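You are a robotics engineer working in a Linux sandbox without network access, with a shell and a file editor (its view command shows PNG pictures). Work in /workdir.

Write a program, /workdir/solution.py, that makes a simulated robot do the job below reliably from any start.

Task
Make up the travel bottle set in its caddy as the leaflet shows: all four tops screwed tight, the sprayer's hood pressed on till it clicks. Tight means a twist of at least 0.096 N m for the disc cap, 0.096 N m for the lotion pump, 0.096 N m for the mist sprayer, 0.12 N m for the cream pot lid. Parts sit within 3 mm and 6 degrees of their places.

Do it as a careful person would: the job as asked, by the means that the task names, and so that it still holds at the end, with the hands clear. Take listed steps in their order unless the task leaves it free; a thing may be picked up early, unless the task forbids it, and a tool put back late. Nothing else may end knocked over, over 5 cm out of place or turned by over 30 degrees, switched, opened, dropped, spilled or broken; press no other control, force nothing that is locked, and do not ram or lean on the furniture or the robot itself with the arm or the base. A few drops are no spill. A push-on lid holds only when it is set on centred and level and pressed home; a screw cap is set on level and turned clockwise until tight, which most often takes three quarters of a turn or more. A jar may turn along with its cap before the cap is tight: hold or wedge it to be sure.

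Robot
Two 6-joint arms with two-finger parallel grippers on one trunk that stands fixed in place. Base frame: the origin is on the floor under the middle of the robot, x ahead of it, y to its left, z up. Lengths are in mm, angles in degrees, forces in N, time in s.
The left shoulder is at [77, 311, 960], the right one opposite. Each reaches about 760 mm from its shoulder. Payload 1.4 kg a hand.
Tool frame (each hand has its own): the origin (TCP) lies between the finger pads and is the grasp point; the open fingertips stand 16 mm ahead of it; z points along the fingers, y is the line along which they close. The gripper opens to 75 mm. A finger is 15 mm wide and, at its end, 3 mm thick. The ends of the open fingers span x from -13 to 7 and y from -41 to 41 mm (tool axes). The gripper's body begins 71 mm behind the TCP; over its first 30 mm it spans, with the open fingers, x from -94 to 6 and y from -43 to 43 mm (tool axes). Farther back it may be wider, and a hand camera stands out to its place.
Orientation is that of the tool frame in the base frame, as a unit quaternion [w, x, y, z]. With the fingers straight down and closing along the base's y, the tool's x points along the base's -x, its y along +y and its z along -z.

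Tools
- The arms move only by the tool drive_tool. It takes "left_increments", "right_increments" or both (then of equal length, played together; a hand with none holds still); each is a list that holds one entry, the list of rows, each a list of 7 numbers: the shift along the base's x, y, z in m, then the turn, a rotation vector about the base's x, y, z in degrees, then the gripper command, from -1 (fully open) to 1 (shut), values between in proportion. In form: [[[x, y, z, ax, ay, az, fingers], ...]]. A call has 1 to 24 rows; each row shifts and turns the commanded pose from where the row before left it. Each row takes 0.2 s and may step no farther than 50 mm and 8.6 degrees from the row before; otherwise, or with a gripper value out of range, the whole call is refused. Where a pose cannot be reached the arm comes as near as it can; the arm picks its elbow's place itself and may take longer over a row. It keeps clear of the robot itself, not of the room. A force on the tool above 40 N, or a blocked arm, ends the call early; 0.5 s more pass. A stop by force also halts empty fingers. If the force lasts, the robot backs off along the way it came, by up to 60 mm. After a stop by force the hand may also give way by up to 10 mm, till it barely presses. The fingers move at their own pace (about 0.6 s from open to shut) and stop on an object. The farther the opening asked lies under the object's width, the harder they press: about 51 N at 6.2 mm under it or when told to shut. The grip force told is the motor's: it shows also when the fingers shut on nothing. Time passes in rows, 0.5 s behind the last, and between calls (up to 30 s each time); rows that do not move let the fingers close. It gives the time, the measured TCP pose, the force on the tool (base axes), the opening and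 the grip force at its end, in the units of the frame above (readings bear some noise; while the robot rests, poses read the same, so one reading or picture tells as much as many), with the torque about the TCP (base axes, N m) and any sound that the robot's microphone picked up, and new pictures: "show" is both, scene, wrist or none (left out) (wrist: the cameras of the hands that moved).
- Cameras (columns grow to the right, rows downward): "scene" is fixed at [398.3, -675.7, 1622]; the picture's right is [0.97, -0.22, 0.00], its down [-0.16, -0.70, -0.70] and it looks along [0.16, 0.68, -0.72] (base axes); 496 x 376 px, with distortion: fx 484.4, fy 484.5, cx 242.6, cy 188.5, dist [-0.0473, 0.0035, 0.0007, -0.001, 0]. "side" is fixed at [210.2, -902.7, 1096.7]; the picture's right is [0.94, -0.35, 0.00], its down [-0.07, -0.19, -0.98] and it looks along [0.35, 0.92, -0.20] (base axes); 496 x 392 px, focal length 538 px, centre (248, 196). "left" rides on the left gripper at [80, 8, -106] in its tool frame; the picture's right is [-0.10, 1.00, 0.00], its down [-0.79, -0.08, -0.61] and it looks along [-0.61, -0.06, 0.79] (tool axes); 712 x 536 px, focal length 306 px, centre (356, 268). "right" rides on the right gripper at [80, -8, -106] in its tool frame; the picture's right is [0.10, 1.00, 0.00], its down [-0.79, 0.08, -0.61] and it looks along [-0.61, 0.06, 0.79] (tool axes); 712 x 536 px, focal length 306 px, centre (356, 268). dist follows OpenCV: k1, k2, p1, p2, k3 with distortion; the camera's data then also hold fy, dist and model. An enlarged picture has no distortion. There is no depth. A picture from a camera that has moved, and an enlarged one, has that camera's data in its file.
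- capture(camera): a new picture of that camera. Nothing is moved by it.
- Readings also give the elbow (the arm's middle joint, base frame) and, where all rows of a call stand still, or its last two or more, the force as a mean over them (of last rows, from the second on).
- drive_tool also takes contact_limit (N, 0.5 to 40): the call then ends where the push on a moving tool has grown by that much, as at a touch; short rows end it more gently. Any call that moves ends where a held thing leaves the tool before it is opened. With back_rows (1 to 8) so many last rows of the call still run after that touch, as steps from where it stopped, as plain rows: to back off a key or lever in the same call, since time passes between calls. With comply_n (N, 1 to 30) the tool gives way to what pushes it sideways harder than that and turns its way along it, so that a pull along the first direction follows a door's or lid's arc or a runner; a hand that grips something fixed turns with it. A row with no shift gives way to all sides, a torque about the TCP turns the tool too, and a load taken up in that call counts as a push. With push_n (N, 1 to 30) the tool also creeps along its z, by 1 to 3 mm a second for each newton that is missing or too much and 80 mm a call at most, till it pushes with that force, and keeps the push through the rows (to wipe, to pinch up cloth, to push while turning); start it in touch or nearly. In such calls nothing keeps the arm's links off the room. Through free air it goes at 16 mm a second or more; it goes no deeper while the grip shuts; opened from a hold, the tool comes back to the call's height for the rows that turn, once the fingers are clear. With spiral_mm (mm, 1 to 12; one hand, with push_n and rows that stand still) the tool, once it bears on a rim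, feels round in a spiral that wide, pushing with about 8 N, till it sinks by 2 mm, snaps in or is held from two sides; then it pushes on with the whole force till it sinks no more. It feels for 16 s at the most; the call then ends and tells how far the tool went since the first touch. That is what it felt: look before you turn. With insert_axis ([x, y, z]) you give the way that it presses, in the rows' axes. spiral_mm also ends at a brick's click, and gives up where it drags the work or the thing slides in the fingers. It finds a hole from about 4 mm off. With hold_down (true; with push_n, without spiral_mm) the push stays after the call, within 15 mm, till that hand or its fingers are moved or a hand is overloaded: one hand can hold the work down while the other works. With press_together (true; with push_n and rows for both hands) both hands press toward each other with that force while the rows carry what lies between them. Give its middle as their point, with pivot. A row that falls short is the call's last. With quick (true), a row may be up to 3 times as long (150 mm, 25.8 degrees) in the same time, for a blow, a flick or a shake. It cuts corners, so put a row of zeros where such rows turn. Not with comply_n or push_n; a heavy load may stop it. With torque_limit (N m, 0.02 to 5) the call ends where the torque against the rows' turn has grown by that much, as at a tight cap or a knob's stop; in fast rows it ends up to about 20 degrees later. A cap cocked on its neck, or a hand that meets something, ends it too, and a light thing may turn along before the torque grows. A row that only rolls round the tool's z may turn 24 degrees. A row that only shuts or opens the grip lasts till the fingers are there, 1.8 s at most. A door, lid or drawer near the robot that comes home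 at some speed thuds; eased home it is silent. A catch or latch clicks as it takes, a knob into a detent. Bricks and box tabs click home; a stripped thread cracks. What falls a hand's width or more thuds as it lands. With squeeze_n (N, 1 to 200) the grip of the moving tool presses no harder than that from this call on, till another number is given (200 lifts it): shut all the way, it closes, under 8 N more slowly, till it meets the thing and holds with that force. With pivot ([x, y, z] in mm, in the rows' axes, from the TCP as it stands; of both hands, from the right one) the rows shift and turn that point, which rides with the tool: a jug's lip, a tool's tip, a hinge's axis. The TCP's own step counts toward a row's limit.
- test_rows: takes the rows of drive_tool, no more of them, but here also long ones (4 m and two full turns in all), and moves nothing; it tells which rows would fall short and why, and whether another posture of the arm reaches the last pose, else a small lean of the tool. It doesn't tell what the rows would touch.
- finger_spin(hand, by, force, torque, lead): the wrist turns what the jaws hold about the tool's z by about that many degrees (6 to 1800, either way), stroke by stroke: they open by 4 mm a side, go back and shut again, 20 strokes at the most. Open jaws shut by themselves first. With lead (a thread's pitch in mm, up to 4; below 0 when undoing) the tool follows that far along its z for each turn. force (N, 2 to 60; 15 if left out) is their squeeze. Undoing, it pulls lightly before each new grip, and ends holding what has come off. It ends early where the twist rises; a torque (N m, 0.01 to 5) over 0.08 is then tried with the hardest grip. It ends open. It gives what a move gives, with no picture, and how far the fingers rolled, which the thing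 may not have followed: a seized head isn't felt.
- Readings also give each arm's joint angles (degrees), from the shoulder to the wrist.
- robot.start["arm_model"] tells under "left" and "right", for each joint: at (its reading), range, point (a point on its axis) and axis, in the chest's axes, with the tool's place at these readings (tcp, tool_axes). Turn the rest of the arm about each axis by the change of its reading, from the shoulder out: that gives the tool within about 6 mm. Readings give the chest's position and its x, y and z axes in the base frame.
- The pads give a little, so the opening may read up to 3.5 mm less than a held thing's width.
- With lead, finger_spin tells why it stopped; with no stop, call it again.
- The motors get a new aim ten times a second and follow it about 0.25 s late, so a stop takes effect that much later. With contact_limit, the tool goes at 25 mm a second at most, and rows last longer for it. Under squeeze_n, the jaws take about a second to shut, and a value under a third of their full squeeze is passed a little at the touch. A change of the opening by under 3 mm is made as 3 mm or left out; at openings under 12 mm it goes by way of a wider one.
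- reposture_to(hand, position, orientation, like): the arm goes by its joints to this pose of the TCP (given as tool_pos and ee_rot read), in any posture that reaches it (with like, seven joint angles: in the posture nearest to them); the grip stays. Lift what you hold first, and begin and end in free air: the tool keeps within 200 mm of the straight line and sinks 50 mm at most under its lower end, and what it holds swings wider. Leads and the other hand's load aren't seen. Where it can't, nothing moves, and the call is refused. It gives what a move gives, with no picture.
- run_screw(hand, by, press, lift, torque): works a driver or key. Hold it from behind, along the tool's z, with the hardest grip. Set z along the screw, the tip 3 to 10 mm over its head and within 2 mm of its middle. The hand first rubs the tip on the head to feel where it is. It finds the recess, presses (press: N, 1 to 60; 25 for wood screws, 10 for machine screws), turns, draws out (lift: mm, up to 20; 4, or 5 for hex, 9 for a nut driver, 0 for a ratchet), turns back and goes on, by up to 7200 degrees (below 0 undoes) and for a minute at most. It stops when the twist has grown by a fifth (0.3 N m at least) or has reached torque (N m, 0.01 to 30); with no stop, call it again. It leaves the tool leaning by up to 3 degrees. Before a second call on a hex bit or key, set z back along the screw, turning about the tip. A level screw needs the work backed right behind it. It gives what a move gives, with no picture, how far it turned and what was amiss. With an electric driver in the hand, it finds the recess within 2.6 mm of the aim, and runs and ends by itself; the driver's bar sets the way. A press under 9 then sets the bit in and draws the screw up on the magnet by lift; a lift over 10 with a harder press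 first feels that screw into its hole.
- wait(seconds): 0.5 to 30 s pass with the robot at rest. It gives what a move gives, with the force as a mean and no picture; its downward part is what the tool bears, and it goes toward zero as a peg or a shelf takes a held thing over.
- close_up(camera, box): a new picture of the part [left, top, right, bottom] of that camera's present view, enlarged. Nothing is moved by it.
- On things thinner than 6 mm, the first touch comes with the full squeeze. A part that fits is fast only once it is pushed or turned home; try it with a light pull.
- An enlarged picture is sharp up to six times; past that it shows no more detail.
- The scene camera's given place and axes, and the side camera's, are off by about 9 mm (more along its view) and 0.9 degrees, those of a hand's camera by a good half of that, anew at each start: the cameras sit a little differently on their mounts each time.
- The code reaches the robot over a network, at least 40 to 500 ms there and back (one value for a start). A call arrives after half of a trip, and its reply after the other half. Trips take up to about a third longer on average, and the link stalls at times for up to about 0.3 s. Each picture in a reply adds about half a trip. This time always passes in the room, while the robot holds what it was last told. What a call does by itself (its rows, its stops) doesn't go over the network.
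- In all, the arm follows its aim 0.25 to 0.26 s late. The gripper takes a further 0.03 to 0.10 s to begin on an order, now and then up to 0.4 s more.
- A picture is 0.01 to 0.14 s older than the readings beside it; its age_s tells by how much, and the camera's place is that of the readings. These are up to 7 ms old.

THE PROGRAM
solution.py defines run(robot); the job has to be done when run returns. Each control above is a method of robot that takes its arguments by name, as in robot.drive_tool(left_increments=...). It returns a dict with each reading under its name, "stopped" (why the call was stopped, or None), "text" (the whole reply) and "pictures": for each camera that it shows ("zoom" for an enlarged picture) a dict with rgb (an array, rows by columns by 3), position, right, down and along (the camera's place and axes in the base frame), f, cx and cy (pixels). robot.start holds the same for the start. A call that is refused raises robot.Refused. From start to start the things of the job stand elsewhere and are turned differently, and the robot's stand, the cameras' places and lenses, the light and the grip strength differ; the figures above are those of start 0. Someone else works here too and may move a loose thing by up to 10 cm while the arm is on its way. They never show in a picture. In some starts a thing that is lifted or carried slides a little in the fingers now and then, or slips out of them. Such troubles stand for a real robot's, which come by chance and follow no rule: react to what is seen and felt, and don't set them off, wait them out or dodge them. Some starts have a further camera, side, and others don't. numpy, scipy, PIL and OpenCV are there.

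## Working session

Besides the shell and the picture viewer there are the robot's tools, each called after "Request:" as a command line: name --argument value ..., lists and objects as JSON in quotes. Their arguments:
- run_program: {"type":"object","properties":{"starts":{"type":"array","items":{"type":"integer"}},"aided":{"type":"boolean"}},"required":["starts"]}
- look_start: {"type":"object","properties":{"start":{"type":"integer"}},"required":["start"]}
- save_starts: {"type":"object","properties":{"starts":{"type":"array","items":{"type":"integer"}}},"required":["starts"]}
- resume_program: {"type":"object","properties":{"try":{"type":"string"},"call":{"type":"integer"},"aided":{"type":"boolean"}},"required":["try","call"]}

Start 0 reads:
time: 0.0
left_tool_pos: [260.5, 463.7, 967.5]
left_ee_rot: [-0.003, 0.0, 1.0, 0.006]
left_contact_force: [-0.6, 0.1, -0.6]
left_ft_torque: [-0.01, 0.0, -0.01]
left_opening: 75.0
left_finger_force: 0.0
left_joint angles: [-33.4, 4.8, 0.0, 102.5, 72.6, 90.8, -33.3]
left_elbow: [95.3, 323.1, 1223.1]
right_tool_pos: [261.2, -461.6, 1014.9]
right_ee_rot: [0.0, 0.001, 1.0, -0.009]
right_contact_force: [0.0, -0.3, -0.2]
right_ft_torque: [0.0, 0.0, -0.02]
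right_opening: 75.0
right_finger_force: 0.1
right_joint angles: [-32.9, 4.6, 0.0, 91.9, 83.0, 90.8, -32.8]
right_elbow: [94.0, -321.9, 1223.0]
chest position: [0.0, -0.1, 960.0]
chest axes: [[1.0, -0.0004, 0.0], [0.0004, 1.0, 0.0], [0.0, 0.0, 1.0]]
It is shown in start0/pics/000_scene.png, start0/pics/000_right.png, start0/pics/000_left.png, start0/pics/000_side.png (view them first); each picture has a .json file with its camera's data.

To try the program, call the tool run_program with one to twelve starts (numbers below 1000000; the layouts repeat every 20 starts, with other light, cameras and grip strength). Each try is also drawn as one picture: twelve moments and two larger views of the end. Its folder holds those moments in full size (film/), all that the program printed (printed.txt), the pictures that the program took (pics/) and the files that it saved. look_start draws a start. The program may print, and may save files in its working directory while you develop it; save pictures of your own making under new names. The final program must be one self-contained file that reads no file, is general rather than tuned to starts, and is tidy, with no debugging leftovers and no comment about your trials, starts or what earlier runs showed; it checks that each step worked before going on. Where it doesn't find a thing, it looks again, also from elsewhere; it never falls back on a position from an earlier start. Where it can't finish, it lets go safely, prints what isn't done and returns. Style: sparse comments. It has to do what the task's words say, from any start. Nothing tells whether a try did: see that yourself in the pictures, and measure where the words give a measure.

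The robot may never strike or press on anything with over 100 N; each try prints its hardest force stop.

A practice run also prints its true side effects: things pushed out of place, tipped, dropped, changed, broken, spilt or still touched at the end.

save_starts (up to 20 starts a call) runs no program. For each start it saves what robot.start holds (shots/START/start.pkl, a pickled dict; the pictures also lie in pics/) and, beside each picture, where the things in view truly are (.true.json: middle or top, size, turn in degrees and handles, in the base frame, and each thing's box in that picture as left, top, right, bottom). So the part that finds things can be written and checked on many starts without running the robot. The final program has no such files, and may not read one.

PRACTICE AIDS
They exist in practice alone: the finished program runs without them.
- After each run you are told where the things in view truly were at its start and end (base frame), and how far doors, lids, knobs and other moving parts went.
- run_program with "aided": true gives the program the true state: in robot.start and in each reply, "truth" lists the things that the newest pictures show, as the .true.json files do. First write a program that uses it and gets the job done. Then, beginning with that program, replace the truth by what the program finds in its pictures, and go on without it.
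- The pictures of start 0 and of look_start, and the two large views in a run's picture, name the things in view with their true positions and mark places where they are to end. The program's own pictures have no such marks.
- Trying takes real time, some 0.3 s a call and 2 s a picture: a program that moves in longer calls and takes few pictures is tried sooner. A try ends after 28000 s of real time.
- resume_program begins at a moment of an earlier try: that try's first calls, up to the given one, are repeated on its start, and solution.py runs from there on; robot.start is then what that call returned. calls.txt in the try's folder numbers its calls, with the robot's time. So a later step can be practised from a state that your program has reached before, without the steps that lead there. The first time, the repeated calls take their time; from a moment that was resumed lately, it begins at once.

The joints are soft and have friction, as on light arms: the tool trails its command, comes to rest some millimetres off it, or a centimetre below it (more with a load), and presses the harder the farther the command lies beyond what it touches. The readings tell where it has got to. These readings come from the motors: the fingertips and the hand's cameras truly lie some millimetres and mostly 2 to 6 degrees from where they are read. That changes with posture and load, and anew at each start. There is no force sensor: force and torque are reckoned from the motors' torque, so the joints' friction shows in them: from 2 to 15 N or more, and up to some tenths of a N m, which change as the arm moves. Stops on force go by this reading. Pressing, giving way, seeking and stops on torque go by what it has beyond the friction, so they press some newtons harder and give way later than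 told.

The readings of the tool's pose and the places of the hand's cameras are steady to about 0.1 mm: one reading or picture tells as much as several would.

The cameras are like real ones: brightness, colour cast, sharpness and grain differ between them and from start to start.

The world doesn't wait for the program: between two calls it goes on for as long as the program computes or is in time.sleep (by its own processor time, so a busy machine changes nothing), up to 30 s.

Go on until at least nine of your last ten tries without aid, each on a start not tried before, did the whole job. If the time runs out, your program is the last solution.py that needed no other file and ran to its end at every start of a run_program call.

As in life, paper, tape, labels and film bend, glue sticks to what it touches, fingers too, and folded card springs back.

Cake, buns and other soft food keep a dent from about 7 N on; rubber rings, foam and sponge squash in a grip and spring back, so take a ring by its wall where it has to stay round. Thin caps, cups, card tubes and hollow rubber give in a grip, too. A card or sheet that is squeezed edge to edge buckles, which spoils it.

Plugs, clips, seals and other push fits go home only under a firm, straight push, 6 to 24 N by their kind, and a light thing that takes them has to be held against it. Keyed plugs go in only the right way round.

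```bash
cd /workdir; ls -laR . | head -60; nproc; free -g; python3 -c "import numpy, scipy, cv2, PIL; print(numpy.__version__, scipy.__version__, cv2.__version__, PIL.__version__)"; python3 --version; pip list 2>/dev/null
```

```text
.:
total 16
drwxr-xr-x  4 agent agent 4096 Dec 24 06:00 .
drwxr-xr-x 22 root  root  4096 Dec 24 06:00 ..
drwxr-xr-x  2 agent agent 4096 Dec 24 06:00 pics
drwxr-xr-x  3 agent agent 4096 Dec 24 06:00 start0

./pics:
total 8
drwxr-xr-x 2 agent agent 4096 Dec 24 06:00 .
drwxr-xr-x 4 agent agent 4096 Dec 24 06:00 ..

./start0:
total 12
drwxr-xr-x 3 agent agent 4096 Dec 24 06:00 .
drwxr-xr-x 4 agent agent 4096 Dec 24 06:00 ..
drwxr-xr-x 2 agent agent 4096 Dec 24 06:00 pics

./start0/pics:
total 1628
drwxr-xr-x 2 agent agent   4096 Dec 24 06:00 .
drwxr-xr-x 3 agent agent   4096 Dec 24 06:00 ..
-rw-r--r-- 1 agent agent    197 Jan  1  1970 000_left.json
-rw-r--r-- 1 agent agent 471017 Jan  1  1970 000_left.png
-rw-r--r-- 1 agent agent    196 Jan  1  1970 000_right.json
-rw-r--r-- 1 agent agent 563022 Jan  1  1970 000_right.png
-rw-r--r-- 1 agent agent    275 Jan  1  1970 000_scene.json
-rw-r--r-- 1 agent agent 269210 Jan  1  1970 000_scene.png
-rw-r--r-- 1 agent agent    197 Jan  1  1970 000_side.json
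-rw-r--r-- 1 agent agent 333989 Jan  1  1970 000_side.png
2
               total        used        free      shared  buff/cache   available
Mem:               3           0           3           0           0           3
Swap:              0           0           0
2.3.5 1.16.1 4.12.0 12.3.0
Python 3.13.15
```

View /workdir/start0/pics/000_scene.png

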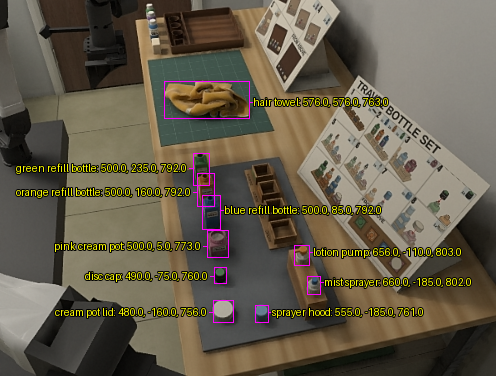

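View /workdir/start0/pics/000_right.png

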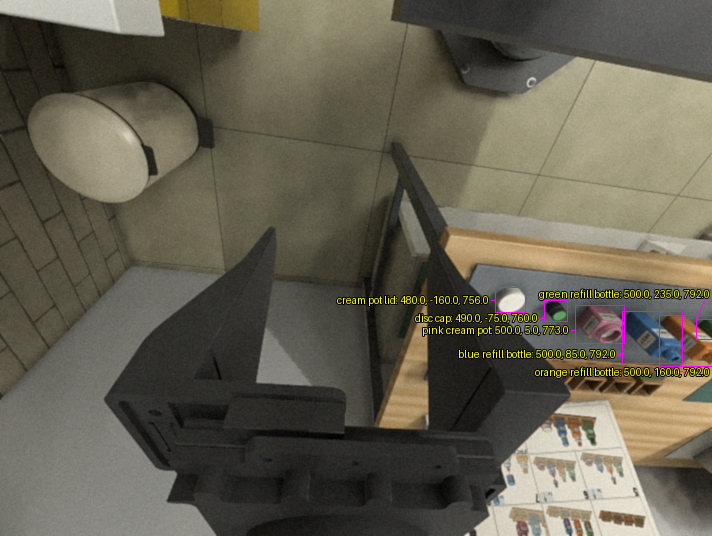

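View /workdir/start0/pics/000_left.png

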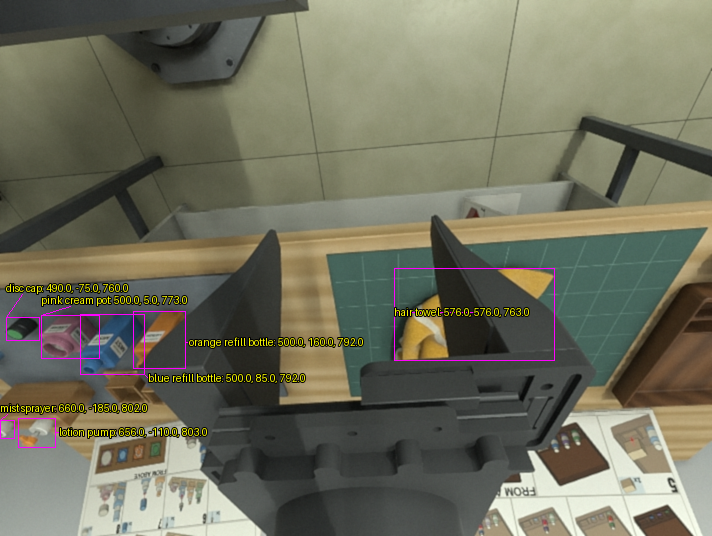

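View /workdir/start0/pics/000_side.png

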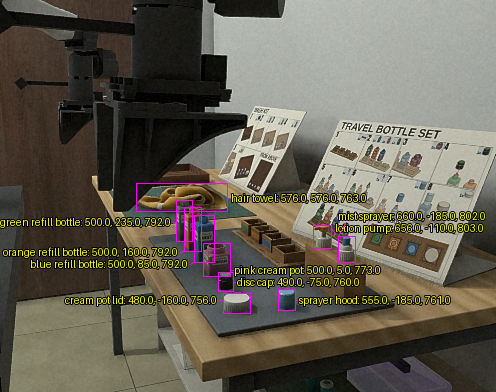

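Request:
save_starts --starts '[0,1,2,3,4,5,6,7,8,9,10,11,12,13,14,15,16,17,18,19]'

```text
shots/0: start.pkl, pics/000_scene.true.json, pics/000_right.true.json, pics/000_left.true.json, pics/000_side.true.json
shots/1: start.pkl, pics/000_scene.true.json, pics/000_right.true.json, pics/000_left.true.json, pics/000_side.true.json
shots/2: start.pkl, pics/000_scene.true.json, pics/000_right.true.json, pics/000_left.true.json, pics/000_side.true.json
shots/3: start.pkl, pics/000_scene.true.json, pics/000_right.true.json, pics/000_left.true.json, pics/000_side.true.json
shots/4: start.pkl, pics/000_scene.true.json, pics/000_right.true.json, pics/000_left.true.json, pics/000_side.true.json
shots/5: start.pkl, pics/000_scene.true.json, pics/000_right.true.json, pics/000_left.true.json, pics/000_side.true.json
shots/6: start.pkl, pics/000_scene.true.json, pics/000_right.true.json, pics/000_left.true.json, pics/000_side.true.json
shots/7: start.pkl, pics/000_scene.true.json, pics/000_right.true.json, pics/000_left.true.json, pics/000_side.true.json
shots/8: start.pkl, pics/000_scene.true.json, pics/000_right.true.json, pics/000_left.true.json, pics/000_side.true.json
shots/9: start.pkl, pics/000_scene.true.json, pics/000_right.true.json, pics/000_left.true.json, pics/000_side.true.json
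shots/10: start.pkl, pics/000_scene.true.json, pics/000_right.true.json, pics/000_left.true.json, pics/000_side.true.json
shots/11: start.pkl, pics/000_scene.true.json, pics/000_right.true.json, pics/000_left.true.json, pics/000_side.true.json
shots/12: start.pkl, pics/000_scene.true.json, pics/000_right.true.json, pics/000_left.true.json, pics/000_side.true.json
shots/13: start.pkl, pics/000_scene.true.json, pics/000_right.true.json, pics/000_left.true.json, pics/000_side.true.json
shots/14: start.pkl, pics/000_scene.true.json, pics/000_right.true.json, pics/000_left.true.json, pics/000_side.true.json
shots/15: start.pkl, pics/000_scene.true.json, pics/000_right.true.json, pics/000_left.true.json, pics/000_side.true.json
shots/16: start.pkl, pics/000_scene.true.json, pics/000_right.true.json, pics/000_left.true.json, pics/000_side.true.json
shots/17: start.pkl, pics/000_scene.true.json, pics/000_right.true.json, pics/000_left.true.json, pics/000_side.true.json
shots/18: start.pkl, pics/000_scene.true.json, pics/000_right.true.json, pics/000_left.true.json, pics/000_side.true.json
shots/19: start.pkl, pics/000_scene.true.json, pics/000_right.true.json, pics/000_left.true.json, pics/000_side.true.json
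```

```bash
cd /workdir; cat start0/pics/*.json; ls -R shots | head -40
```

```text
{"position": [181.4, 470.0, 1074.6], "right": [0.0959, 0.9953, 0.0122], "down": [0.7913, -0.0836, 0.6057], "along": [0.6039, -0.0485, -0.7956], "f": 306.3, "cx": 356.0, "cy": 268.0, "age_s": 0.031}{"position": [181.4, -467.4, 1121.1], "right": [-0.0973, 0.9951, -0.017], "down": [0.7869, 0.0874, 0.611], "along": [0.6094, 0.0461, -0.7915], "f": 306.3, "cx": 356.0, "cy": 268.0, "age_s": 0.048}{"position": [398.3, -675.7, 1622.0], "right": [0.9747, -0.2234, 0.0], "down": [-0.1598, -0.6973, -0.6988], "along": [0.1561, 0.6811, -0.7154], "f": 484.4, "cx": 242.6, "cy": 188.5, "fy": 484.5, "dist": [-0.0473, 0.0035, 0.0007, -0.001, 0], "model": "radial", "age_s": 0.048}{"position": [210.2, -902.7, 1096.7], "right": [0.9355, -0.3534, 0.0], "down": [-0.0706, -0.1869, -0.9798], "along": [0.3463, 0.9166, -0.1998], "f": 538.5, "cx": 248.0, "cy": 196.0, "age_s": 0.052}shots:
0
1
10
11
12
13
14
15
16
17
18
19
2
3
4
5
6
7
8
9

shots/0:
pics
start.pkl

shots/0/pics:
000_left.json
000_left.png
000_left.true.json
000_right.json
000_right.png
000_right.true.json
000_scene.json
000_scene.png
000_scene.true.json
000_side.json
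000_side.png
000_side.true.json
```

```bash
cd /workdir; cat shots/0/pics/000_scene.true.json; echo; python3 -c "
import pickle
s=pickle.load(open('shots/0/start.pkl','rb'))
for k,v in s.items():
    if k=='pictures':
        for c,p in v.items(): print(c,{a:(b if a!='rgb' else b.shape) for a,b in p.items()})
    else: print(k,v)
"
python3 -c "
from PIL import Image
import os
for n,rng in enumerate([range(0,6),range(6,12),range(12,20)]):
    ims=[Image.open(f'shots/{i}/pics/000_scene.png') for i in rng]
    print([i.size for i in ims],[os.path.exists(f'shots/{i}/pics/000_side.png') for i in rng])
    W=Image.new('RGB',(500*3,380*3 if n==2 else 380*2))
    for k,im in enumerate(ims): W.paste(im,((k%3)*500,(k//3)*380))
    W.save(f'/tmp/m{n}.png')
"
```

```text
{"time_s": 0.0, "things": [{"name": "green refill bottle", "centre": [500.0, 235.0, 792.0], "size": [34.0, 34.0, 89.0], "yaw": -90.0, "tilt": 0, "foot_top_z": [748.0, 837.0], "box": [193, 153, 209, 185]}, {"name": "orange refill bottle", "centre": [500.0, 160.0, 792.0], "size": [34.0, 34.0, 89.0], "yaw": -90.0, "tilt": 0, "foot_top_z": [748.0, 837.0], "box": [197, 173, 214, 206]}, {"name": "blue refill bottle", "centre": [500.0, 85.0, 792.0], "size": [34.0, 34.0, 89.0], "yaw": -90.0, "tilt": 0, "foot_top_z": [748.0, 837.0], "box": [202, 195, 220, 229]}, {"name": "pink cream pot", "centre": [500.0, 5.0, 773.0], "size": [42.0, 42.0, 51.0], "yaw": -90.0, "tilt": 0, "foot_top_z": [748.0, 799.0], "box": [207, 230, 228, 257]}, {"name": "disc cap", "centre": [490.0, -75.0, 760.0], "size": [26.0, 26.0, 24.0], "yaw": -90.0, "tilt": 0, "foot_top_z": [748.0, 772.0], "box": [214, 267, 226, 283]}, {"name": "lotion pump", "centre": [656.0, -110.0, 803.0], "size": [26.0, 33.0, 98.0], "yaw": -90.0, "tilt": 0, "foot_top_z": [754.0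, 851.0], "box": [294, 245, 309, 265]}, {"name": "mist sprayer", "centre": [660.0, -185.0, 802.0], "size": [26.0, 26.0, 97.0], "yaw": -90.0, "tilt": 0, "foot_top_z": [754.0, 851.0], "box": [307, 276, 320, 294]}, {"name": "sprayer hood", "centre": [555.0, -185.0, 761.0], "size": [26.0, 26.0, 26.0], "yaw": 180.0, "tilt": 0, "foot_top_z": [748.0, 773.0], "box": [255, 305, 268, 322]}, {"name": "cream pot lid", "centre": [480.0, -160.0, 756.0], "size": [42.0, 42.0, 16.0], "yaw": -90.0, "tilt": 0, "foot_top_z": [748.0, 764.0], "box": [213, 300, 233, 322]}, {"name": "hair towel", "centre": [576.0, 576.0, 763.0], "corners": [[682.0, 479.0, 748.0], [667.0, 660.0, 745.0], [465.0, 712.0, 745.0], [480.0, 556.0, 754.0]], "top_z": 810.0, "own_corners": [[556.0, 567.0, 745.0], [682.0, 479.0, 748.0], [667.0, 660.0, 745.0], [465.0, 712.0, 745.0]], "lies_open": 0.33, "box": [164, 81, 249, 118]}]}
stopped None
text time: 0.0
left_tool_pos: [260.5, 463.7, 967.5]
left_ee_rot: [-0.003, 0.0, 1.0, 0.006]
left_contact_force: [-0.6, 0.1, -0.6]
left_ft_torque: [-0.01, 0.0, -0.01]
left_opening: 75.0
left_finger_force: 0.0
left_joint angles: [-33.4, 4.8, 0.0, 102.5, 72.6, 90.8, -33.3]
left_elbow: [95.3, 323.1, 1223.1]
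right_tool_pos: [261.2, -461.6, 1014.9]
right_ee_rot: [0.0, 0.001, 1.0, -0.009]
right_contact_force: [0.0, -0.3, -0.2]
right_ft_torque: [0.0, 0.0, -0.02]
right_opening: 75.0
right_finger_force: 0.1
right_joint angles: [-32.9, 4.6, 0.0, 91.9, 83.0, 90.8, -32.8]
right_elbow: [94.0, -321.9, 1223.0]
chest position: [0.0, -0.1, 960.0]
chest axes: [[1.0, -0.0004, 0.0], [0.0004, 1.0, 0.0], [0.0, 0.0, 1.0]]
time 0.0
left_tool_pos [260.5, 463.7, 967.5]
left_ee_rot [-0.003, 0.0, 1.0, 0.006]
left_contact_force [-0.6, 0.1, -0.6]
left_ft_torque [-0.01, 0.0, -0.01]
left_opening 75.0
left_finger_force 0.0
left_joint angles [-33.4, 4.8, 0.0, 102.5, 72.6, 90.8, -33.3]
left_elbow [95.3, 323.1, 1223.1]
right_tool_pos [261.2, -461.6, 1014.9]
right_ee_rot [0.0, 0.001, 1.0, -0.009]
right_contact_force [0.0, -0.3, -0.2]
right_ft_torque [0.0, 0.0, -0.02]
right_opening 75.0
right_finger_force 0.1
right_joint angles [-32.9, 4.6, 0.0, 91.9, 83.0, 90.8, -32.8]
right_elbow [94.0, -321.9, 1223.0]
chest position [0.0, -0.1, 960.0]
chest axes [[1.0, -0.0004, 0.0], [0.0004, 1.0, 0.0], [0.0, 0.0, 1.0]]
scene {'position': array([ 398.3, -675.7, 1622. ]), 'right': array([ 0.9747, -0.2234,  0.    ]), 'down': array([-0.1598, -0.6973, -0.6988]), 'along': array([ 0.1561,  0.6811, -0.7154]), 'f': 484.4, 'cx': 242.6, 'cy': 188.5, 'fy': 484.5, 'dist': array([-0.0473,  0.0035,  0.0007, -0.001 ,  0.    ]), 'model': 'radial', 'age_s': 0.048, 'rgb': (376, 496, 3)}
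right {'position': array([ 181.4, -467.4, 1121.1]), 'right': array([-0.0973,  0.9951, -0.017 ]), 'down': array([0.7869, 0.0874, 0.611 ]), 'along': array([ 0.6094,  0.0461, -0.7915]), 'f': 306.3, 'cx': 356.0, 'cy': 268.0, 'age_s': 0.048, 'rgb': (536, 712, 3)}
left {'position': array([ 181.4,  470. , 1074.6]), 'right': array([0.0959, 0.9953, 0.0122]), 'down': array([ 0.7913, -0.0836,  0.6057]), 'along': array([ 0.6039, -0.0485, -0.7956]), 'f': 306.3, 'cx': 356.0, 'cy': 268.0, 'age_s': 0.031, 'rgb': (536, 712, 3)}
side {'position': array([ 210.2, -902.7, 1096.7]), 'right': array([ 0.9355, -0.3534,  0.    ]), 'down': array([-0.0706, -0.1869, -0.9798]), 'along': array([ 0.3463,  0.9166, -0.1998]), 'f': 538.5, 'cx': 248.0, 'cy': 196.0, 'age_s': 0.052, 'rgb': (392, 496, 3)}
arm_model {'left': {'at': [-33.39, 4.78, 0.0, 102.52, 72.61, 90.79, -33.34], 'range': [[-148.0, 173.0], [-88.0, 118.0], [0.0, 0.0], [2.0, 175.0], [-88.0, 88.0], [2.0, 178.0], [-118.0, 118.0]], 'point': [[60.0, 300.0, -40.9], [76.7, 311.0, 0.0], [76.7, 311.0, 0.0], [95.1, 323.1, 263.1], [305.3, 461.6, 247.5], [338.4, 483.5, 173.6], [305.2, 462.2, 138.3]], 'axis': [[0.0, 0.0, -1.0], [-0.5503, 0.835, 0.0], [0.0, 0.0, 0.0], [-0.5503, 0.835, 0.0], [-0.5503, 0.835, 0.0], [0.835, 0.5503, 0.0018], [0.0061, -0.0125, 0.9999]], 'slides': [False, False, False, False, False, False, False], 'tcp': [260.4, 463.8, 7.5], 'tool_axes': [[-1.0, -0.0009, 0.0061], [-0.0008, 0.9999, 0.0125], [-0.0061, 0.0125, -0.9999]]}, 'right': {'at': [-32.86, 4.6, 0.0, 91.86, 82.96, 90.81, -32.82], 'range': [[-148.0, 173.0], [-88.0, 118.0], [0.0, 0.0], [2.0, 175.0], [-88.0, 88.0], [2.0, 178.0], [-118.0, 118.0]], 'point': [[60.0, -300.0, -40.9], [76.8, -310.8, 0.0], [76.8, -310.8, 0.0], [94.6, -322.3, 263.1], [304.8, -458.1, 295.2], [338.6, -479.9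, 221.6], [305.4, -459.1, 185.9]], 'axis': [[0.0, 0.0, 1.0], [0.5426, 0.84, 0.0], [0.0, 0.0, 0.0], [0.5426, 0.84, 0.0], [0.5426, 0.84, 0.0], [-0.8399, 0.5426, -0.01], [0.0007, -0.0174, -0.9999]], 'slides': [False, False, False, False, False, False, False], 'tcp': [261.5, -461.4, 54.9], 'tool_axes': [[-1.0, 0.0007, -0.0007], [0.0007, 0.9999, -0.0174], [0.0007, -0.0174, -0.9999]]}}
[(496, 376), (496, 376), (496, 376), (496, 376), (496, 376), (496, 376)] [True, True, True, True, True, True]
[(496, 376), (496, 376), (496, 376), (496, 376), (496, 376), (496, 376)] [True, True, True, True, True, True]
[(496, 376), (496, 376), (496, 376), (496, 376), (496, 376), (496, 376), (496, 376), (496, 376)] [True, True, True, True, True, True, True, True]
```

View /tmp/m0.png

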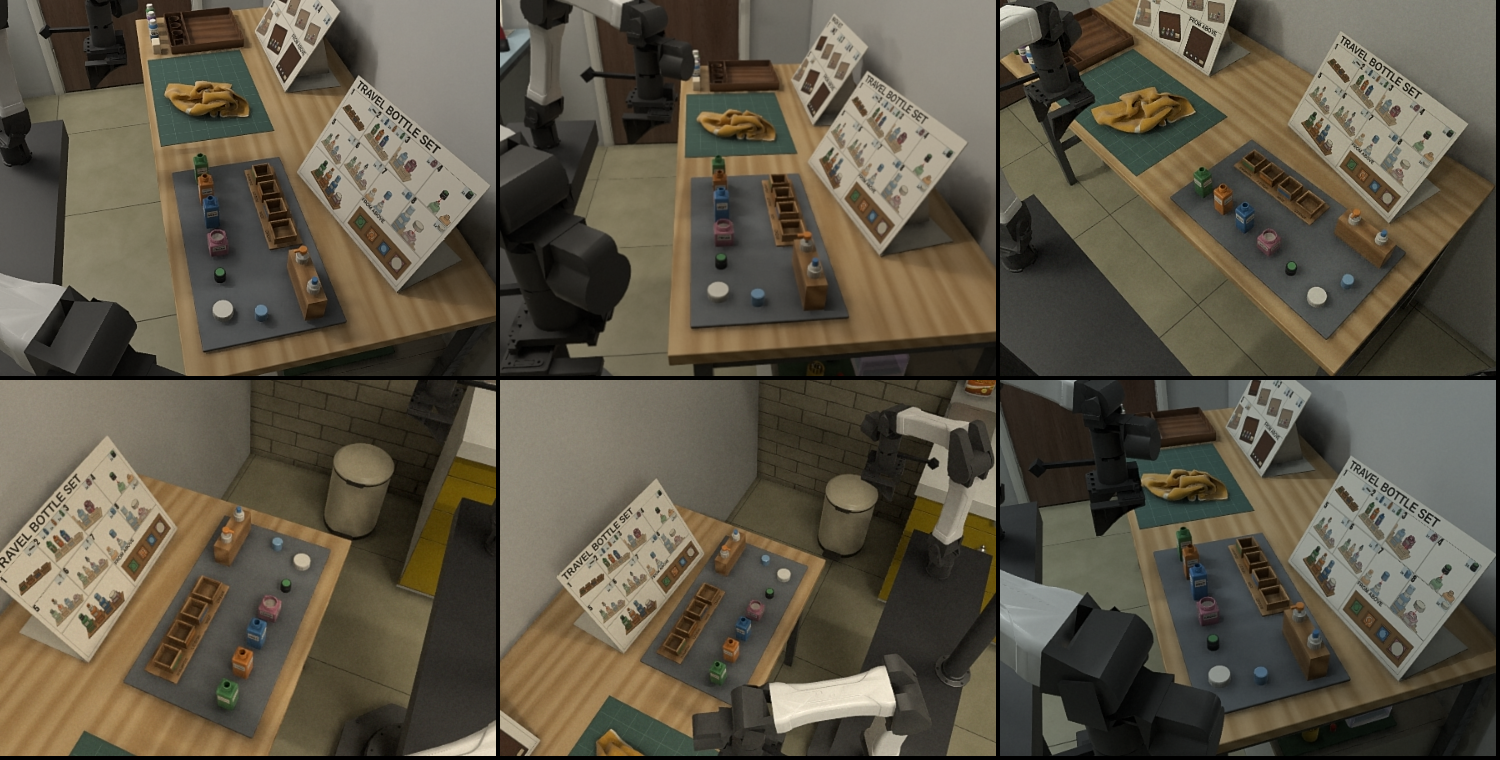

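View /tmp/m1.png

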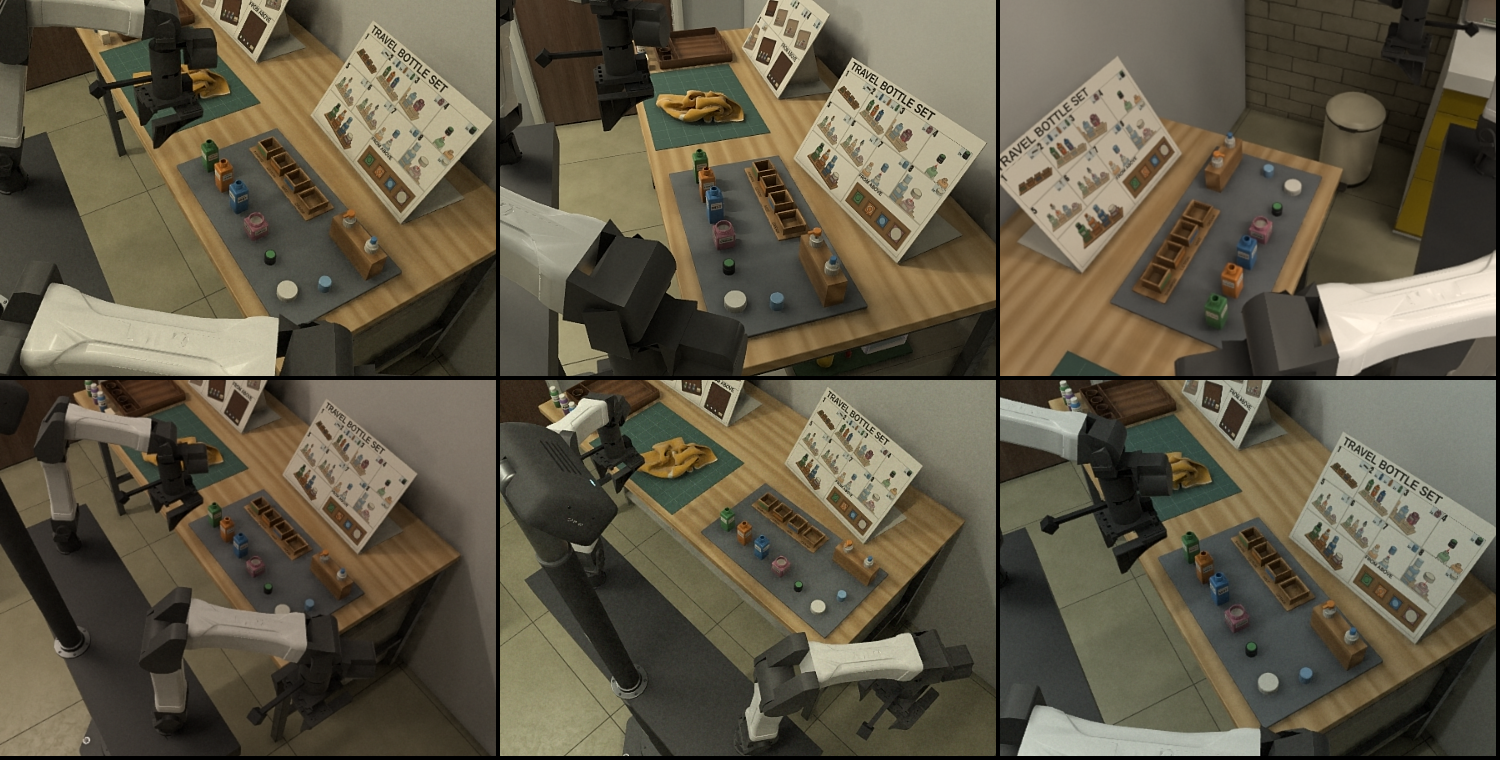

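View /tmp/m2.png

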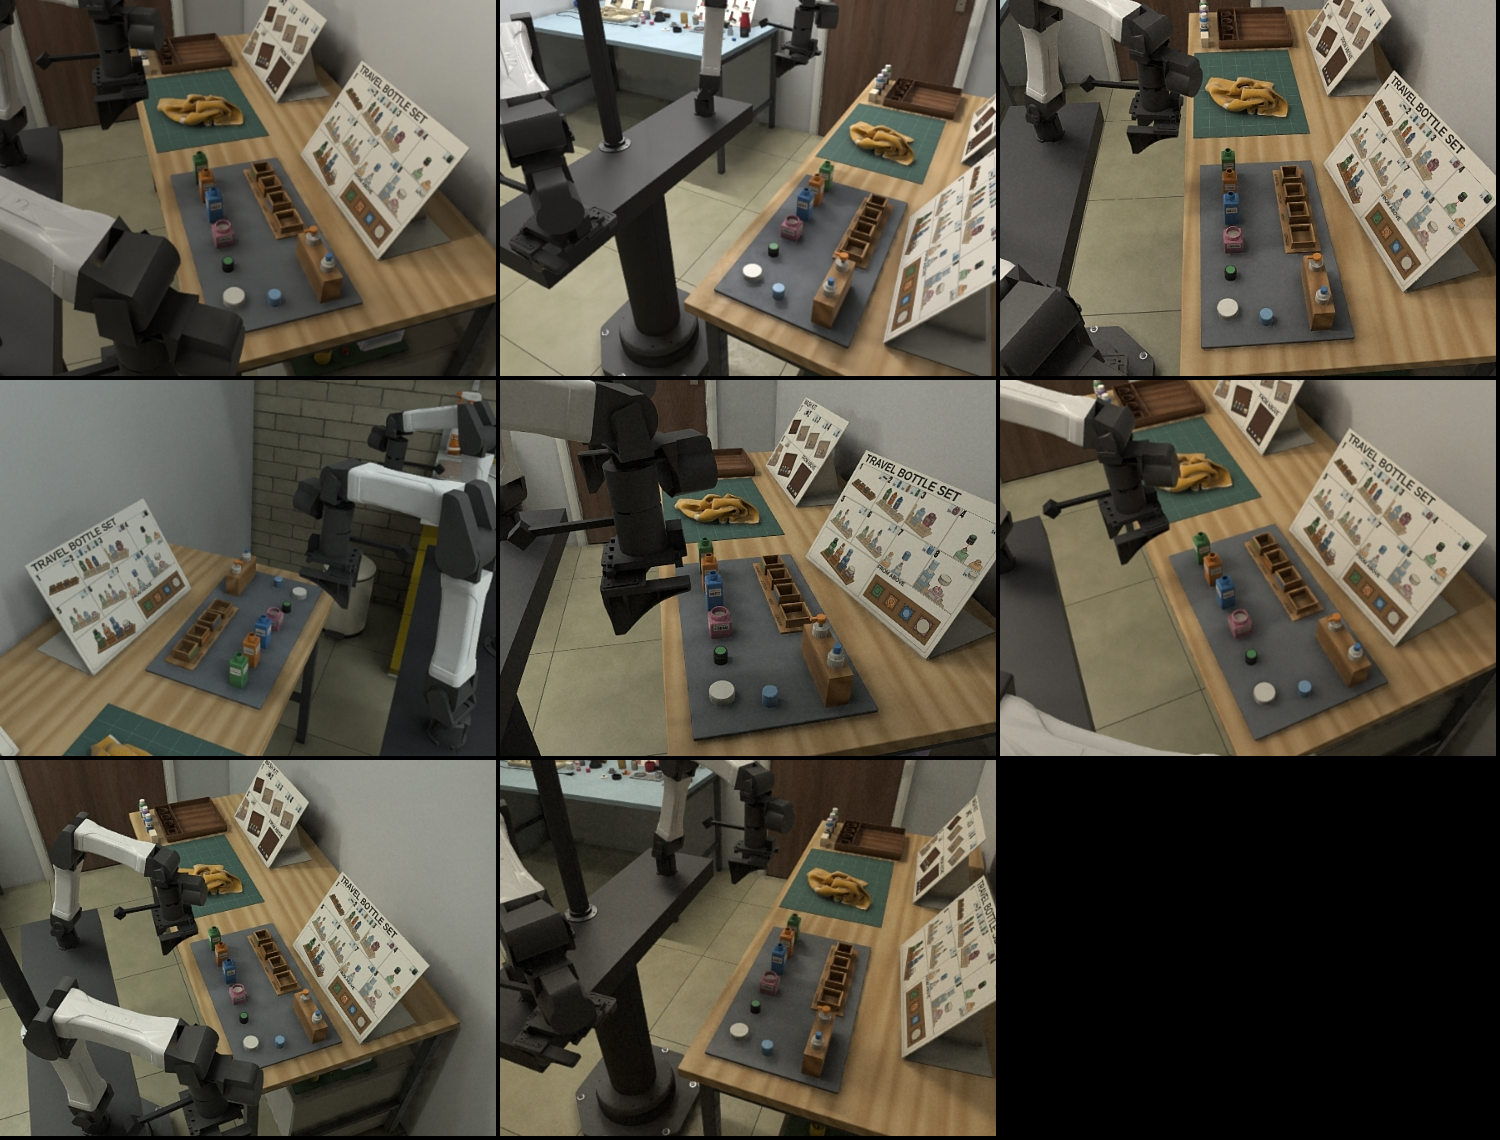

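```bash
cd /workdir; python3 -c "
import json,pickle
for i in range(20):
    d={}
    for c in ['scene','side','left','right']:
        for t in json.load(open(f'shots/{i}/pics/000_{c}.true.json'))['things']: d[t['name']]=t
    s=pickle.load(open(f'shots/{i}/start.pkl','rb'))
    print(i, s['left_tool_pos'], s['right_tool_pos'], s['chest position'], s['pictures']['scene']['position'], s['pictures']['side']['position'])
    print('   ',' | '.join(f\"{k.split()[0][:5]}{k.split()[-1][:3]} {int(v['centre'][0])},{int(v['centre'][1])},{int(v['centre'][2])} {v.get('yaw')}\" for k,v in d.items()))
"
cat > solution.py <<'E'
import numpy as np
from PIL import Image
def run(robot):
    for k,box in enumerate([[320,110,496,290],[325,125,415,200],[405,125,496,215],[300,165,400,260],[390,190,496,290],[160,190,380,340],[230,205,320,290],[295,215,375,285],[170,200,250,300],[210,260,310,325]]):
        r=robot.close_up(camera='side',box=box)
        p=r['pictures']['zoom']
        print({a:(b if a!='rgb' else b.shape) for a,b in p.items()})
    print(r['text'])
E
```

```text
0 [260.5, 463.7, 967.5] [261.2, -461.6, 1014.9] [0.0, -0.1, 960.0] [ 398.3 -675.7 1622. ] [ 210.2 -902.7 1096.7]
    greenbot 500,235,792 -90.0 | orangbot 500,160,792 -90.0 | bluebot 500,85,792 -90.0 | pinkpot 500,5,773 -90.0 | disccap 490,-75,760 -90.0 | lotiopum 656,-110,803 -90.0 | mistspr 660,-185,802 -90.0 | sprayhoo 555,-185,761 180.0 | creamlid 480,-160,756 -90.0 | hairtow 576,576,763 None
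1 [308.0, 132.7, 968.1] [262.9, -463.9, 966.2] [0.1, 0.1, 960.2] [ 455.  -832.5 1448.8] [  56.2 1053.2 1125.2]
    greenbot 500,235,792 -90.0 | orangbot 500,160,792 -90.0 | bluebot 500,85,792 -90.0 | pinkpot 500,5,773 -90.0 | disccap 490,-75,760 -90.0 | lotiopum 656,-110,803 -90.0 | mistspr 660,-185,802 -90.0 | sprayhoo 555,-185,761 180.0 | creamlid 480,-160,756 -90.0 | greyboa 575,25,777 -90.0 | bottlcad 655,110,765 -90.0
2 [260.0, 463.0, 994.1] [260.7, -461.3, 966.6] [0.0, -0.2, 960.1] [  48.  -347.6 1698. ] [ 457.3  924.1 1228. ]
    greenbot 500,235,792 -90.0 | orangbot 500,160,792 -90.0 | bluebot 500,85,792 -90.0 | pinkpot 500,5,773 -90.0 | disccap 490,-75,760 -90.0 | lotiopum 656,-110,803 -90.0 | mistspr 660,-185,802 -90.0 | sprayhoo 555,-185,761 180.0 | creamlid 480,-160,756 -90.0 | hairtow 576,576,763 None
3 [262.3, 463.9, 966.8] [261.0, -461.0, 1013.7] [-0.0, -0.0, 960.0] [ 322.2  548.5 1717. ] [ 238.3 -919.6 1097.3]
    greenbot 500,235,792 -90.0 | orangbot 500,160,792 -90.0 | bluebot 500,85,792 -90.0 | pinkpot 500,5,773 -90.0 | disccap 490,-75,760 -90.0 | lotiopum 656,-110,803 -90.0 | mistspr 660,-185,802 -90.0 | sprayhoo 555,-185,761 180.0 | creamlid 480,-160,756 -90.0 | hairtow 576,576,763 None
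4 [262.0, 461.8, 1007.3] [260.9, -461.8, 966.0] [-0.0, -0.1, 959.9] [ 188.7  717.2 1991.5] [ 579.2 -917.2 1213.4]
    greenbot 500,235,792 -90.0 | orangbot 500,160,792 -90.0 | bluebot 500,85,792 -90.0 | pinkpot 500,5,773 -90.0 | disccap 490,-75,760 -90.0 | lotiopum 656,-110,803 -90.0 | mistspr 660,-185,802 -90.0 | sprayhoo 555,-185,761 180.0 | creamlid 480,-160,756 -90.0 | hairtow 576,576,763 None
5 [308.0, 126.6, 968.0] [261.0, -461.0, 965.6] [0.1, 0.0, 960.1] [ 330.1 -732.3 1512.3] [  71.2  634.7 1086.4]
    greenbot 500,235,792 -90.0 | orangbot 500,160,792 -90.0 | bluebot 500,85,792 -90.0 | pinkpot 500,5,773 -90.0 | disccap 490,-75,760 -90.0 | lotiopum 656,-110,803 -90.0 | mistspr 660,-185,802 -90.0 | sprayhoo 555,-185,761 180.0 | creamlid 480,-160,756 -90.0 | greyboa 575,25,777 -90.0 | bottlcad 655,110,765 -90.0
6 [349.9, 186.3, 967.1] [262.7, -459.2, 1017.4] [-0.1, 0.1, 960.0] [ 172.7 -540.7 1640.9] [  82.4 -879.2 1077. ]
    greenbot 500,235,792 -90.0 | orangbot 500,160,792 -90.0 | bluebot 500,85,792 -90.0 | pinkpot 500,5,773 -90.0 | disccap 490,-75,760 -90.0 | lotiopum 656,-110,803 -90.0 | mistspr 660,-185,802 -90.0 | sprayhoo 555,-185,761 180.0 | creamlid 480,-160,756 -90.0 | bottlcad 655,110,765 -90.0 | greyboa 575,25,777 -90.0
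7 [302.1, 141.8, 1023.9] [263.2, -463.4, 965.7] [-0.1, 0.1, 960.2] [ 317.8 -734.4 1517.3] [  55.4  945.7 1375.7]
    greenbot 500,235,792 -90.0 | orangbot 500,160,792 -90.0 | bluebot 500,85,792 -90.0 | pinkpot 500,5,773 -90.0 | disccap 490,-75,760 -90.0 | lotiopum 656,-110,803 -90.0 | mistspr 660,-185,802 -90.0 | sprayhoo 555,-185,761 180.0 | creamlid 480,-160,756 -90.0 | greyboa 575,25,777 -90.0 | bottlcad 655,110,765 -90.0
8 [261.0, 462.6, 1025.3] [263.5, -463.3, 967.6] [-0.0, -0.1, 960.1] [ 264.5  619.7 1638. ] [ -50.4 1164.9 1192.4]
    greenbot 500,235,792 -90.0 | orangbot 500,160,792 -90.0 | bluebot 500,85,792 -90.0 | pinkpot 500,5,773 -90.0 | disccap 490,-75,760 -90.0 | lotiopum 656,-110,803 -90.0 | mistspr 660,-185,802 -90.0 | sprayhoo 555,-185,761 180.0 | creamlid 480,-160,756 -90.0 | hairtow 576,576,763 None
9 [297.8, 152.8, 968.0] [261.5, -461.0, 990.1] [-0.1, -0.1, 960.1] [ -18.1 -701.7 1907.6] [ 234.4 1095.6 1203.9]
    greenbot 500,235,792 -90.0 | orangbot 500,160,792 -90.0 | bluebot 500,85,792 -90.0 | pinkpot 500,5,773 -90.0 | disccap 490,-75,760 -90.0 | lotiopum 656,-110,803 -90.0 | mistspr 660,-185,802 -90.0 | sprayhoo 555,-185,761 180.0 | creamlid 480,-160,756 -90.0 | greyboa 575,25,777 -90.0 | bottlcad 655,110,765 -90.0
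10 [262.0, 464.2, 966.6] [264.1, -465.4, 995.7] [0.0, 0.2, 960.0] [-128.4 -471.8 1980.8] [ 461.4 -920.5 1250.7]
    greenbot 500,235,792 -90.0 | orangbot 500,160,792 -90.0 | bluebot 500,85,792 -90.0 | pinkpot 500,5,773 -90.0 | disccap 490,-75,760 -90.0 | lotiopum 656,-110,803 -90.0 | mistspr 660,-185,802 -90.0 | sprayhoo 555,-185,761 180.0 | creamlid 480,-160,756 -90.0 | hairtow 576,576,763 None
11 [304.7, 134.8, 968.0] [261.9, -461.2, 1006.8] [0.1, -0.3, 960.0] [ 208.8 -532.8 1642. ] [  44.8 1017.8 1130.7]
    greenbot 500,235,792 -90.0 | orangbot 500,160,792 -90.0 | bluebot 500,85,792 -90.0 | pinkpot 500,5,773 -90.0 | disccap 490,-75,760 -90.0 | lotiopum 656,-110,803 -90.0 | mistspr 660,-185,802 -90.0 | sprayhoo 555,-185,761 180.0 | creamlid 480,-160,756 -90.0 | greyboa 575,25,777 -90.0 | bottlcad 655,110,765 -90.0
12 [294.7, 157.6, 1023.9] [261.4, -462.1, 965.8] [0.1, -0.1, 960.0] [ 325.1 -737.8 1515.2] [ 369.5  706.9 1251. ]
    greenbot 500,235,792 -90.0 | orangbot 500,160,792 -90.0 | bluebot 500,85,792 -90.0 | pinkpot 500,5,773 -90.0 | disccap 490,-75,760 -90.0 | lotiopum 656,-110,803 -90.0 | mistspr 660,-185,802 -90.0 | sprayhoo 555,-185,761 180.0 | creamlid 480,-160,756 -90.0 | greyboa 575,25,777 -90.0
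13 [259.5, 461.5, 990.2] [262.2, -463.6, 969.3] [-0.1, 0.0, 959.9] [ 794.6 -754.8 1443.9] [  33.6 1201.5 1114.3]
    greenbot 500,235,792 -90.0 | orangbot 500,160,792 -90.0 | bluebot 500,85,792 -90.0 | pinkpot 500,5,773 -90.0 | disccap 490,-75,760 -90.0 | lotiopum 656,-110,803 -90.0 | mistspr 660,-185,802 -90.0 | sprayhoo 555,-185,761 180.0 | creamlid 480,-160,756 -90.0 | hairtow 576,576,763 None
14 [305.0, 136.4, 967.8] [263.6, -464.5, 1004.7] [0.1, 0.0, 959.8] [ 482.5 -680.9 1616.2] [ 228.3  696.5 1178.1]
    greenbot 500,235,792 -90.0 | orangbot 500,160,792 -90.0 | bluebot 500,85,792 -90.0 | pinkpot 500,5,773 -90.0 | disccap 490,-75,760 -90.0 | lotiopum 656,-110,803 -90.0 | mistspr 660,-185,802 -90.0 | sprayhoo 555,-185,761 180.0 | creamlid 480,-160,756 -90.0 | greyboa 575,25,777 -90.0 | bottlcad 655,110,765 -90.0
15 [295.3, 156.1, 1014.4] [263.9, -464.5, 966.3] [-0.1, -0.1, 959.9] [ 176.8  970.6 1570.3] [-328.7 1269.5 1443.8]
    greenbot 500,235,792 -90.0 | orangbot 500,160,792 -90.0 | bluebot 500,85,792 -90.0 | pinkpot 500,5,773 -90.0 | disccap 490,-75,760 -90.0 | lotiopum 656,-110,803 -90.0 | mistspr 660,-185,802 -90.0 | sprayhoo 555,-185,761 180.0 | creamlid 480,-160,756 -90.0 | greyboa 575,25,777 -90.0 | bottlcad 655,110,765 -90.0
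16 [293.8, 159.9, 1026.4] [348.1, -184.5, 967.1] [0.1, -0.0, 959.9] [ 413.8 -668.4 1313.5] [  53.8  534.6 1226.4]
    greenbot 500,235,792 -90.0 | orangbot 500,160,792 -90.0 | bluebot 500,85,792 -90.0 | pinkpot 500,5,773 -90.0 | disccap 490,-75,760 -90.0 | lotiopum 656,-110,803 -90.0 | mistspr 660,-185,802 -90.0 | sprayhoo 555,-185,761 180.0 | creamlid 480,-160,756 -90.0 | greyboa 575,25,777 -90.0
17 [302.0, 140.0, 968.1] [261.9, -462.9, 965.9] [0.0, -0.2, 960.1] [ 242.5 -556.4 1626.7] [ 277.5 -924.5 1107.4]
    greenbot 500,235,792 -90.0 | orangbot 500,160,792 -90.0 | bluebot 500,85,792 -90.0 | pinkpot 500,5,773 -90.0 | disccap 490,-75,760 -90.0 | lotiopum 656,-110,803 -90.0 | mistspr 660,-185,802 -90.0 | sprayhoo 555,-185,761 180.0 | creamlid 480,-160,756 -90.0 | greyboa 575,25,777 -90.0 | bottlcad 655,110,765 -90.0
18 [316.8, 102.0, 968.0] [262.4, -460.1, 1016.0] [0.1, -0.0, 960.0] [ 208.  -854.6 1874. ] [ 220.3  702.1 1132.3]
    greenbot 500,235,792 -90.0 | orangbot 500,160,792 -90.0 | bluebot 500,85,792 -90.0 | pinkpot 500,5,773 -90.0 | disccap 490,-75,760 -90.0 | lotiopum 656,-110,803 -90.0 | mistspr 660,-185,802 -90.0 | sprayhoo 555,-185,761 180.0 | creamlid 480,-160,756 -90.0 | greyboa 575,25,777 -90.0 | bottlcad 655,110,765 -90.0
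19 [348.7, 186.5, 967.5] [261.6, -463.0, 965.9] [0.0, -0.0, 959.8] [ 715.3 -774.8 1513.8] [  53.9 1023.4 1244.8]
    greenbot 500,235,792 -90.0 | orangbot 500,160,792 -90.0 | bluebot 500,85,792 -90.0 | pinkpot 500,5,773 -90.0 | disccap 490,-75,760 -90.0 | lotiopum 656,-110,803 -90.0 | mistspr 660,-185,802 -90.0 | sprayhoo 555,-185,761 180.0 | creamlid 480,-160,756 -90.0 | bottlcad 655,110,765 -90.0 | greyboa 575,25,777 -90.0
```

Request:
run_program --starts '[0]'

```text
start 0: the program ran to its end; ended at 4 s after 10 calls; force stops 0; side effects: none; picture: runs/002_start0/film.png
truly, at the start (base frame, mm): green refill bottle middle [500.0, 235.0, 792.0], turned -90.0 degrees; orange refill bottle middle [500.0, 160.0, 792.0], turned -90.0 degrees; blue refill bottle middle [500.0, 85.0, 792.0], turned -90.0 degrees; pink cream pot middle [500.0, 5.0, 773.0], turned -90.0 degrees; disc cap middle [490.0, -75.0, 760.0], turned -90.0 degrees; lotion pump middle [656.0, -110.0, 803.0], turned -90.0 degrees; mist sprayer middle [660.0, -185.0, 802.0], turned -90.0 degrees; sprayer hood middle [555.0, -185.0, 761.0], turned 180.0 degrees; cream pot lid middle [480.0, -160.0, 756.0], turned -90.0 degrees; hair towel middle [576.0, 576.0, 763.0], its own corners [[556.0, 567.0, 745.0], [682.0, 479.0, 748.0], [667.0, 660.0, 745.0], [465.0, 712.0, 745.0]], 33% lying open
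truly, at the end (base frame, mm): green refill bottle middle [500.0, 235.0, 792.0], turned -90.0 degrees; orange refill bottle middle [500.0, 160.0, 792.0], turned -90.0 degrees; blue refill bottle middle [500.0, 85.0, 792.0], turned -90.0 degrees; pink cream pot middle [500.0, 5.0, 773.0], turned -90.0 degrees; disc cap middle [490.0, -75.0, 760.0], turned -90.0 degrees; lotion pump middle [656.0, -110.0, 803.0], turned -90.0 degrees; mist sprayer middle [660.0, -185.0, 802.0], turned -90.0 degrees; sprayer hood middle [555.0, -185.0, 761.0], turned 180.0 degrees; cream pot lid middle [480.0, -160.0, 756.0], turned -90.0 degrees; hair towel middle [576.0, 576.0, 763.0], its own corners [[556.0, 567.0, 745.0], [682.0, 479.0, 748.0], [667.0, 660.0, 745.0], [465.0, 712.0, 745.0]], 33% lying open
9, -0.9798]), 'along': array([ 0.3463,  0.9166, -0.1998]), 'f': 1172.7, 'cx': -44.1, 'cy': 187.3, 'age_s': 0.098, 'rgb': (392, 496, 3)}
{'position': array([ 210.2, -902.7, 1096.7]), 'right': array([ 0.9355, -0.3534,  0.    ]), 'down': array([-0.0706, -0.1869, -0.9798]), 'along': array([ 0.3463,  0.9166, -0.1998]), 'f': 2814.6, 'cx': -389.7, 'cy': 371.1, 'age_s': 0.049, 'rgb': (392, 496, 3)}
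{'position': array([ 210.2, -902.7, 1096.7]), 'right': array([ 0.9355, -0.3534,  0.    ]), 'down': array([-0.0706, -0.1869, -0.9798]), 'along': array([ 0.3463,  0.9166, -0.1998]), 'f': 2345.5, 'cx': -584.2, 'cy': 309.2, 'age_s': 0.078, 'rgb': (392, 496, 3)}
{'position': array([ 210.2, -902.7, 1096.7]), 'right': array([ 0.9355, -0.3534,  0.    ]), 'down': array([-0.0706, -0.1869, -0.9798]), 'along': array([ 0.3463,  0.9166, -0.1998]), 'f': 2222.0, 'cx': -172.9, 'cy': 127.9, 'age_s': 0.086, 'rgb': (392, 496, 3)}
{'position': array([ 210.2, -902.7, 1096.7]), 'right': array([ 0.9355, -0.3534,  0.    ]), 'down': array([-0.0706, -0.1869, -0.9798]), 'along': array([ 0.3463,  0.9166, -0.1998]), 'f': 2110.9, 'cx': -476.2, 'cy': 23.5, 'age_s': 0.057, 'rgb': (392, 496, 3)}
{'position': array([ 210.2, -902.7, 1096.7]), 'right': array([ 0.9355, -0.3534,  0.    ]), 'down': array([-0.0706, -0.1869, -0.9798]), 'along': array([ 0.3463,  0.9166, -0.1998]), 'f': 1214.1, 'cx': 198.4, 'cy': 40.4, 'age_s': 0.055, 'rgb': (392, 496, 3)}
{'position': array([ 210.2, -902.7, 1096.7]), 'right': array([ 0.9355, -0.3534,  0.    ]), 'down': array([-0.0706, -0.1869, -0.9798]), 'along': array([ 0.3463,  0.9166, -0.1998]), 'f': 2483.5, 'cx': 123.5, 'cy': -41.5, 'age_s': 0.073, 'rgb': (392, 496, 3)}
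{'position': array([ 210.2, -902.7, 1096.7]), 'right': array([ 0.9355, -0.3534,  0.    ]), 'down': array([-0.0706, -0.1869, -0.9798]), 'along': array([ 0.3463,  0.9166, -0.1998]), 'f': 3015.6, 'cx': -239.2, 'cy': -106.4, 'age_s': 0.065, 'rgb': (392, 496, 3)}
{'position': array([ 210.2, -902.7, 1096.7]), 'right': array([ 0.9355, -0.3534,  0.    ]), 'down': array([-0.0706, -0.1869, -0.9798]), 'along': array([ 0.3463,  0.9166, -0.1998]), 'f': 2110.9, 'cx': 397.0, 'cy': -15.7, 'age_s': 0.063, 'rgb': (392, 496, 3)}
{'position': array([ 210.2, -902.7, 1096.7]), 'right': array([ 0.9355, -0.3534,  0.    ]), 'down': array([-0.0706, -0.1869, -0.9798]), 'along': array([ 0.3463,  0.9166, -0.1998]), 'f': 2671.0, 'cx': 188.5, 'cy': -282.6, 'age_s': 0.091, 'rgb': (392, 496, 3)}
4.96 times; it has an f, cx and cy of its own
```

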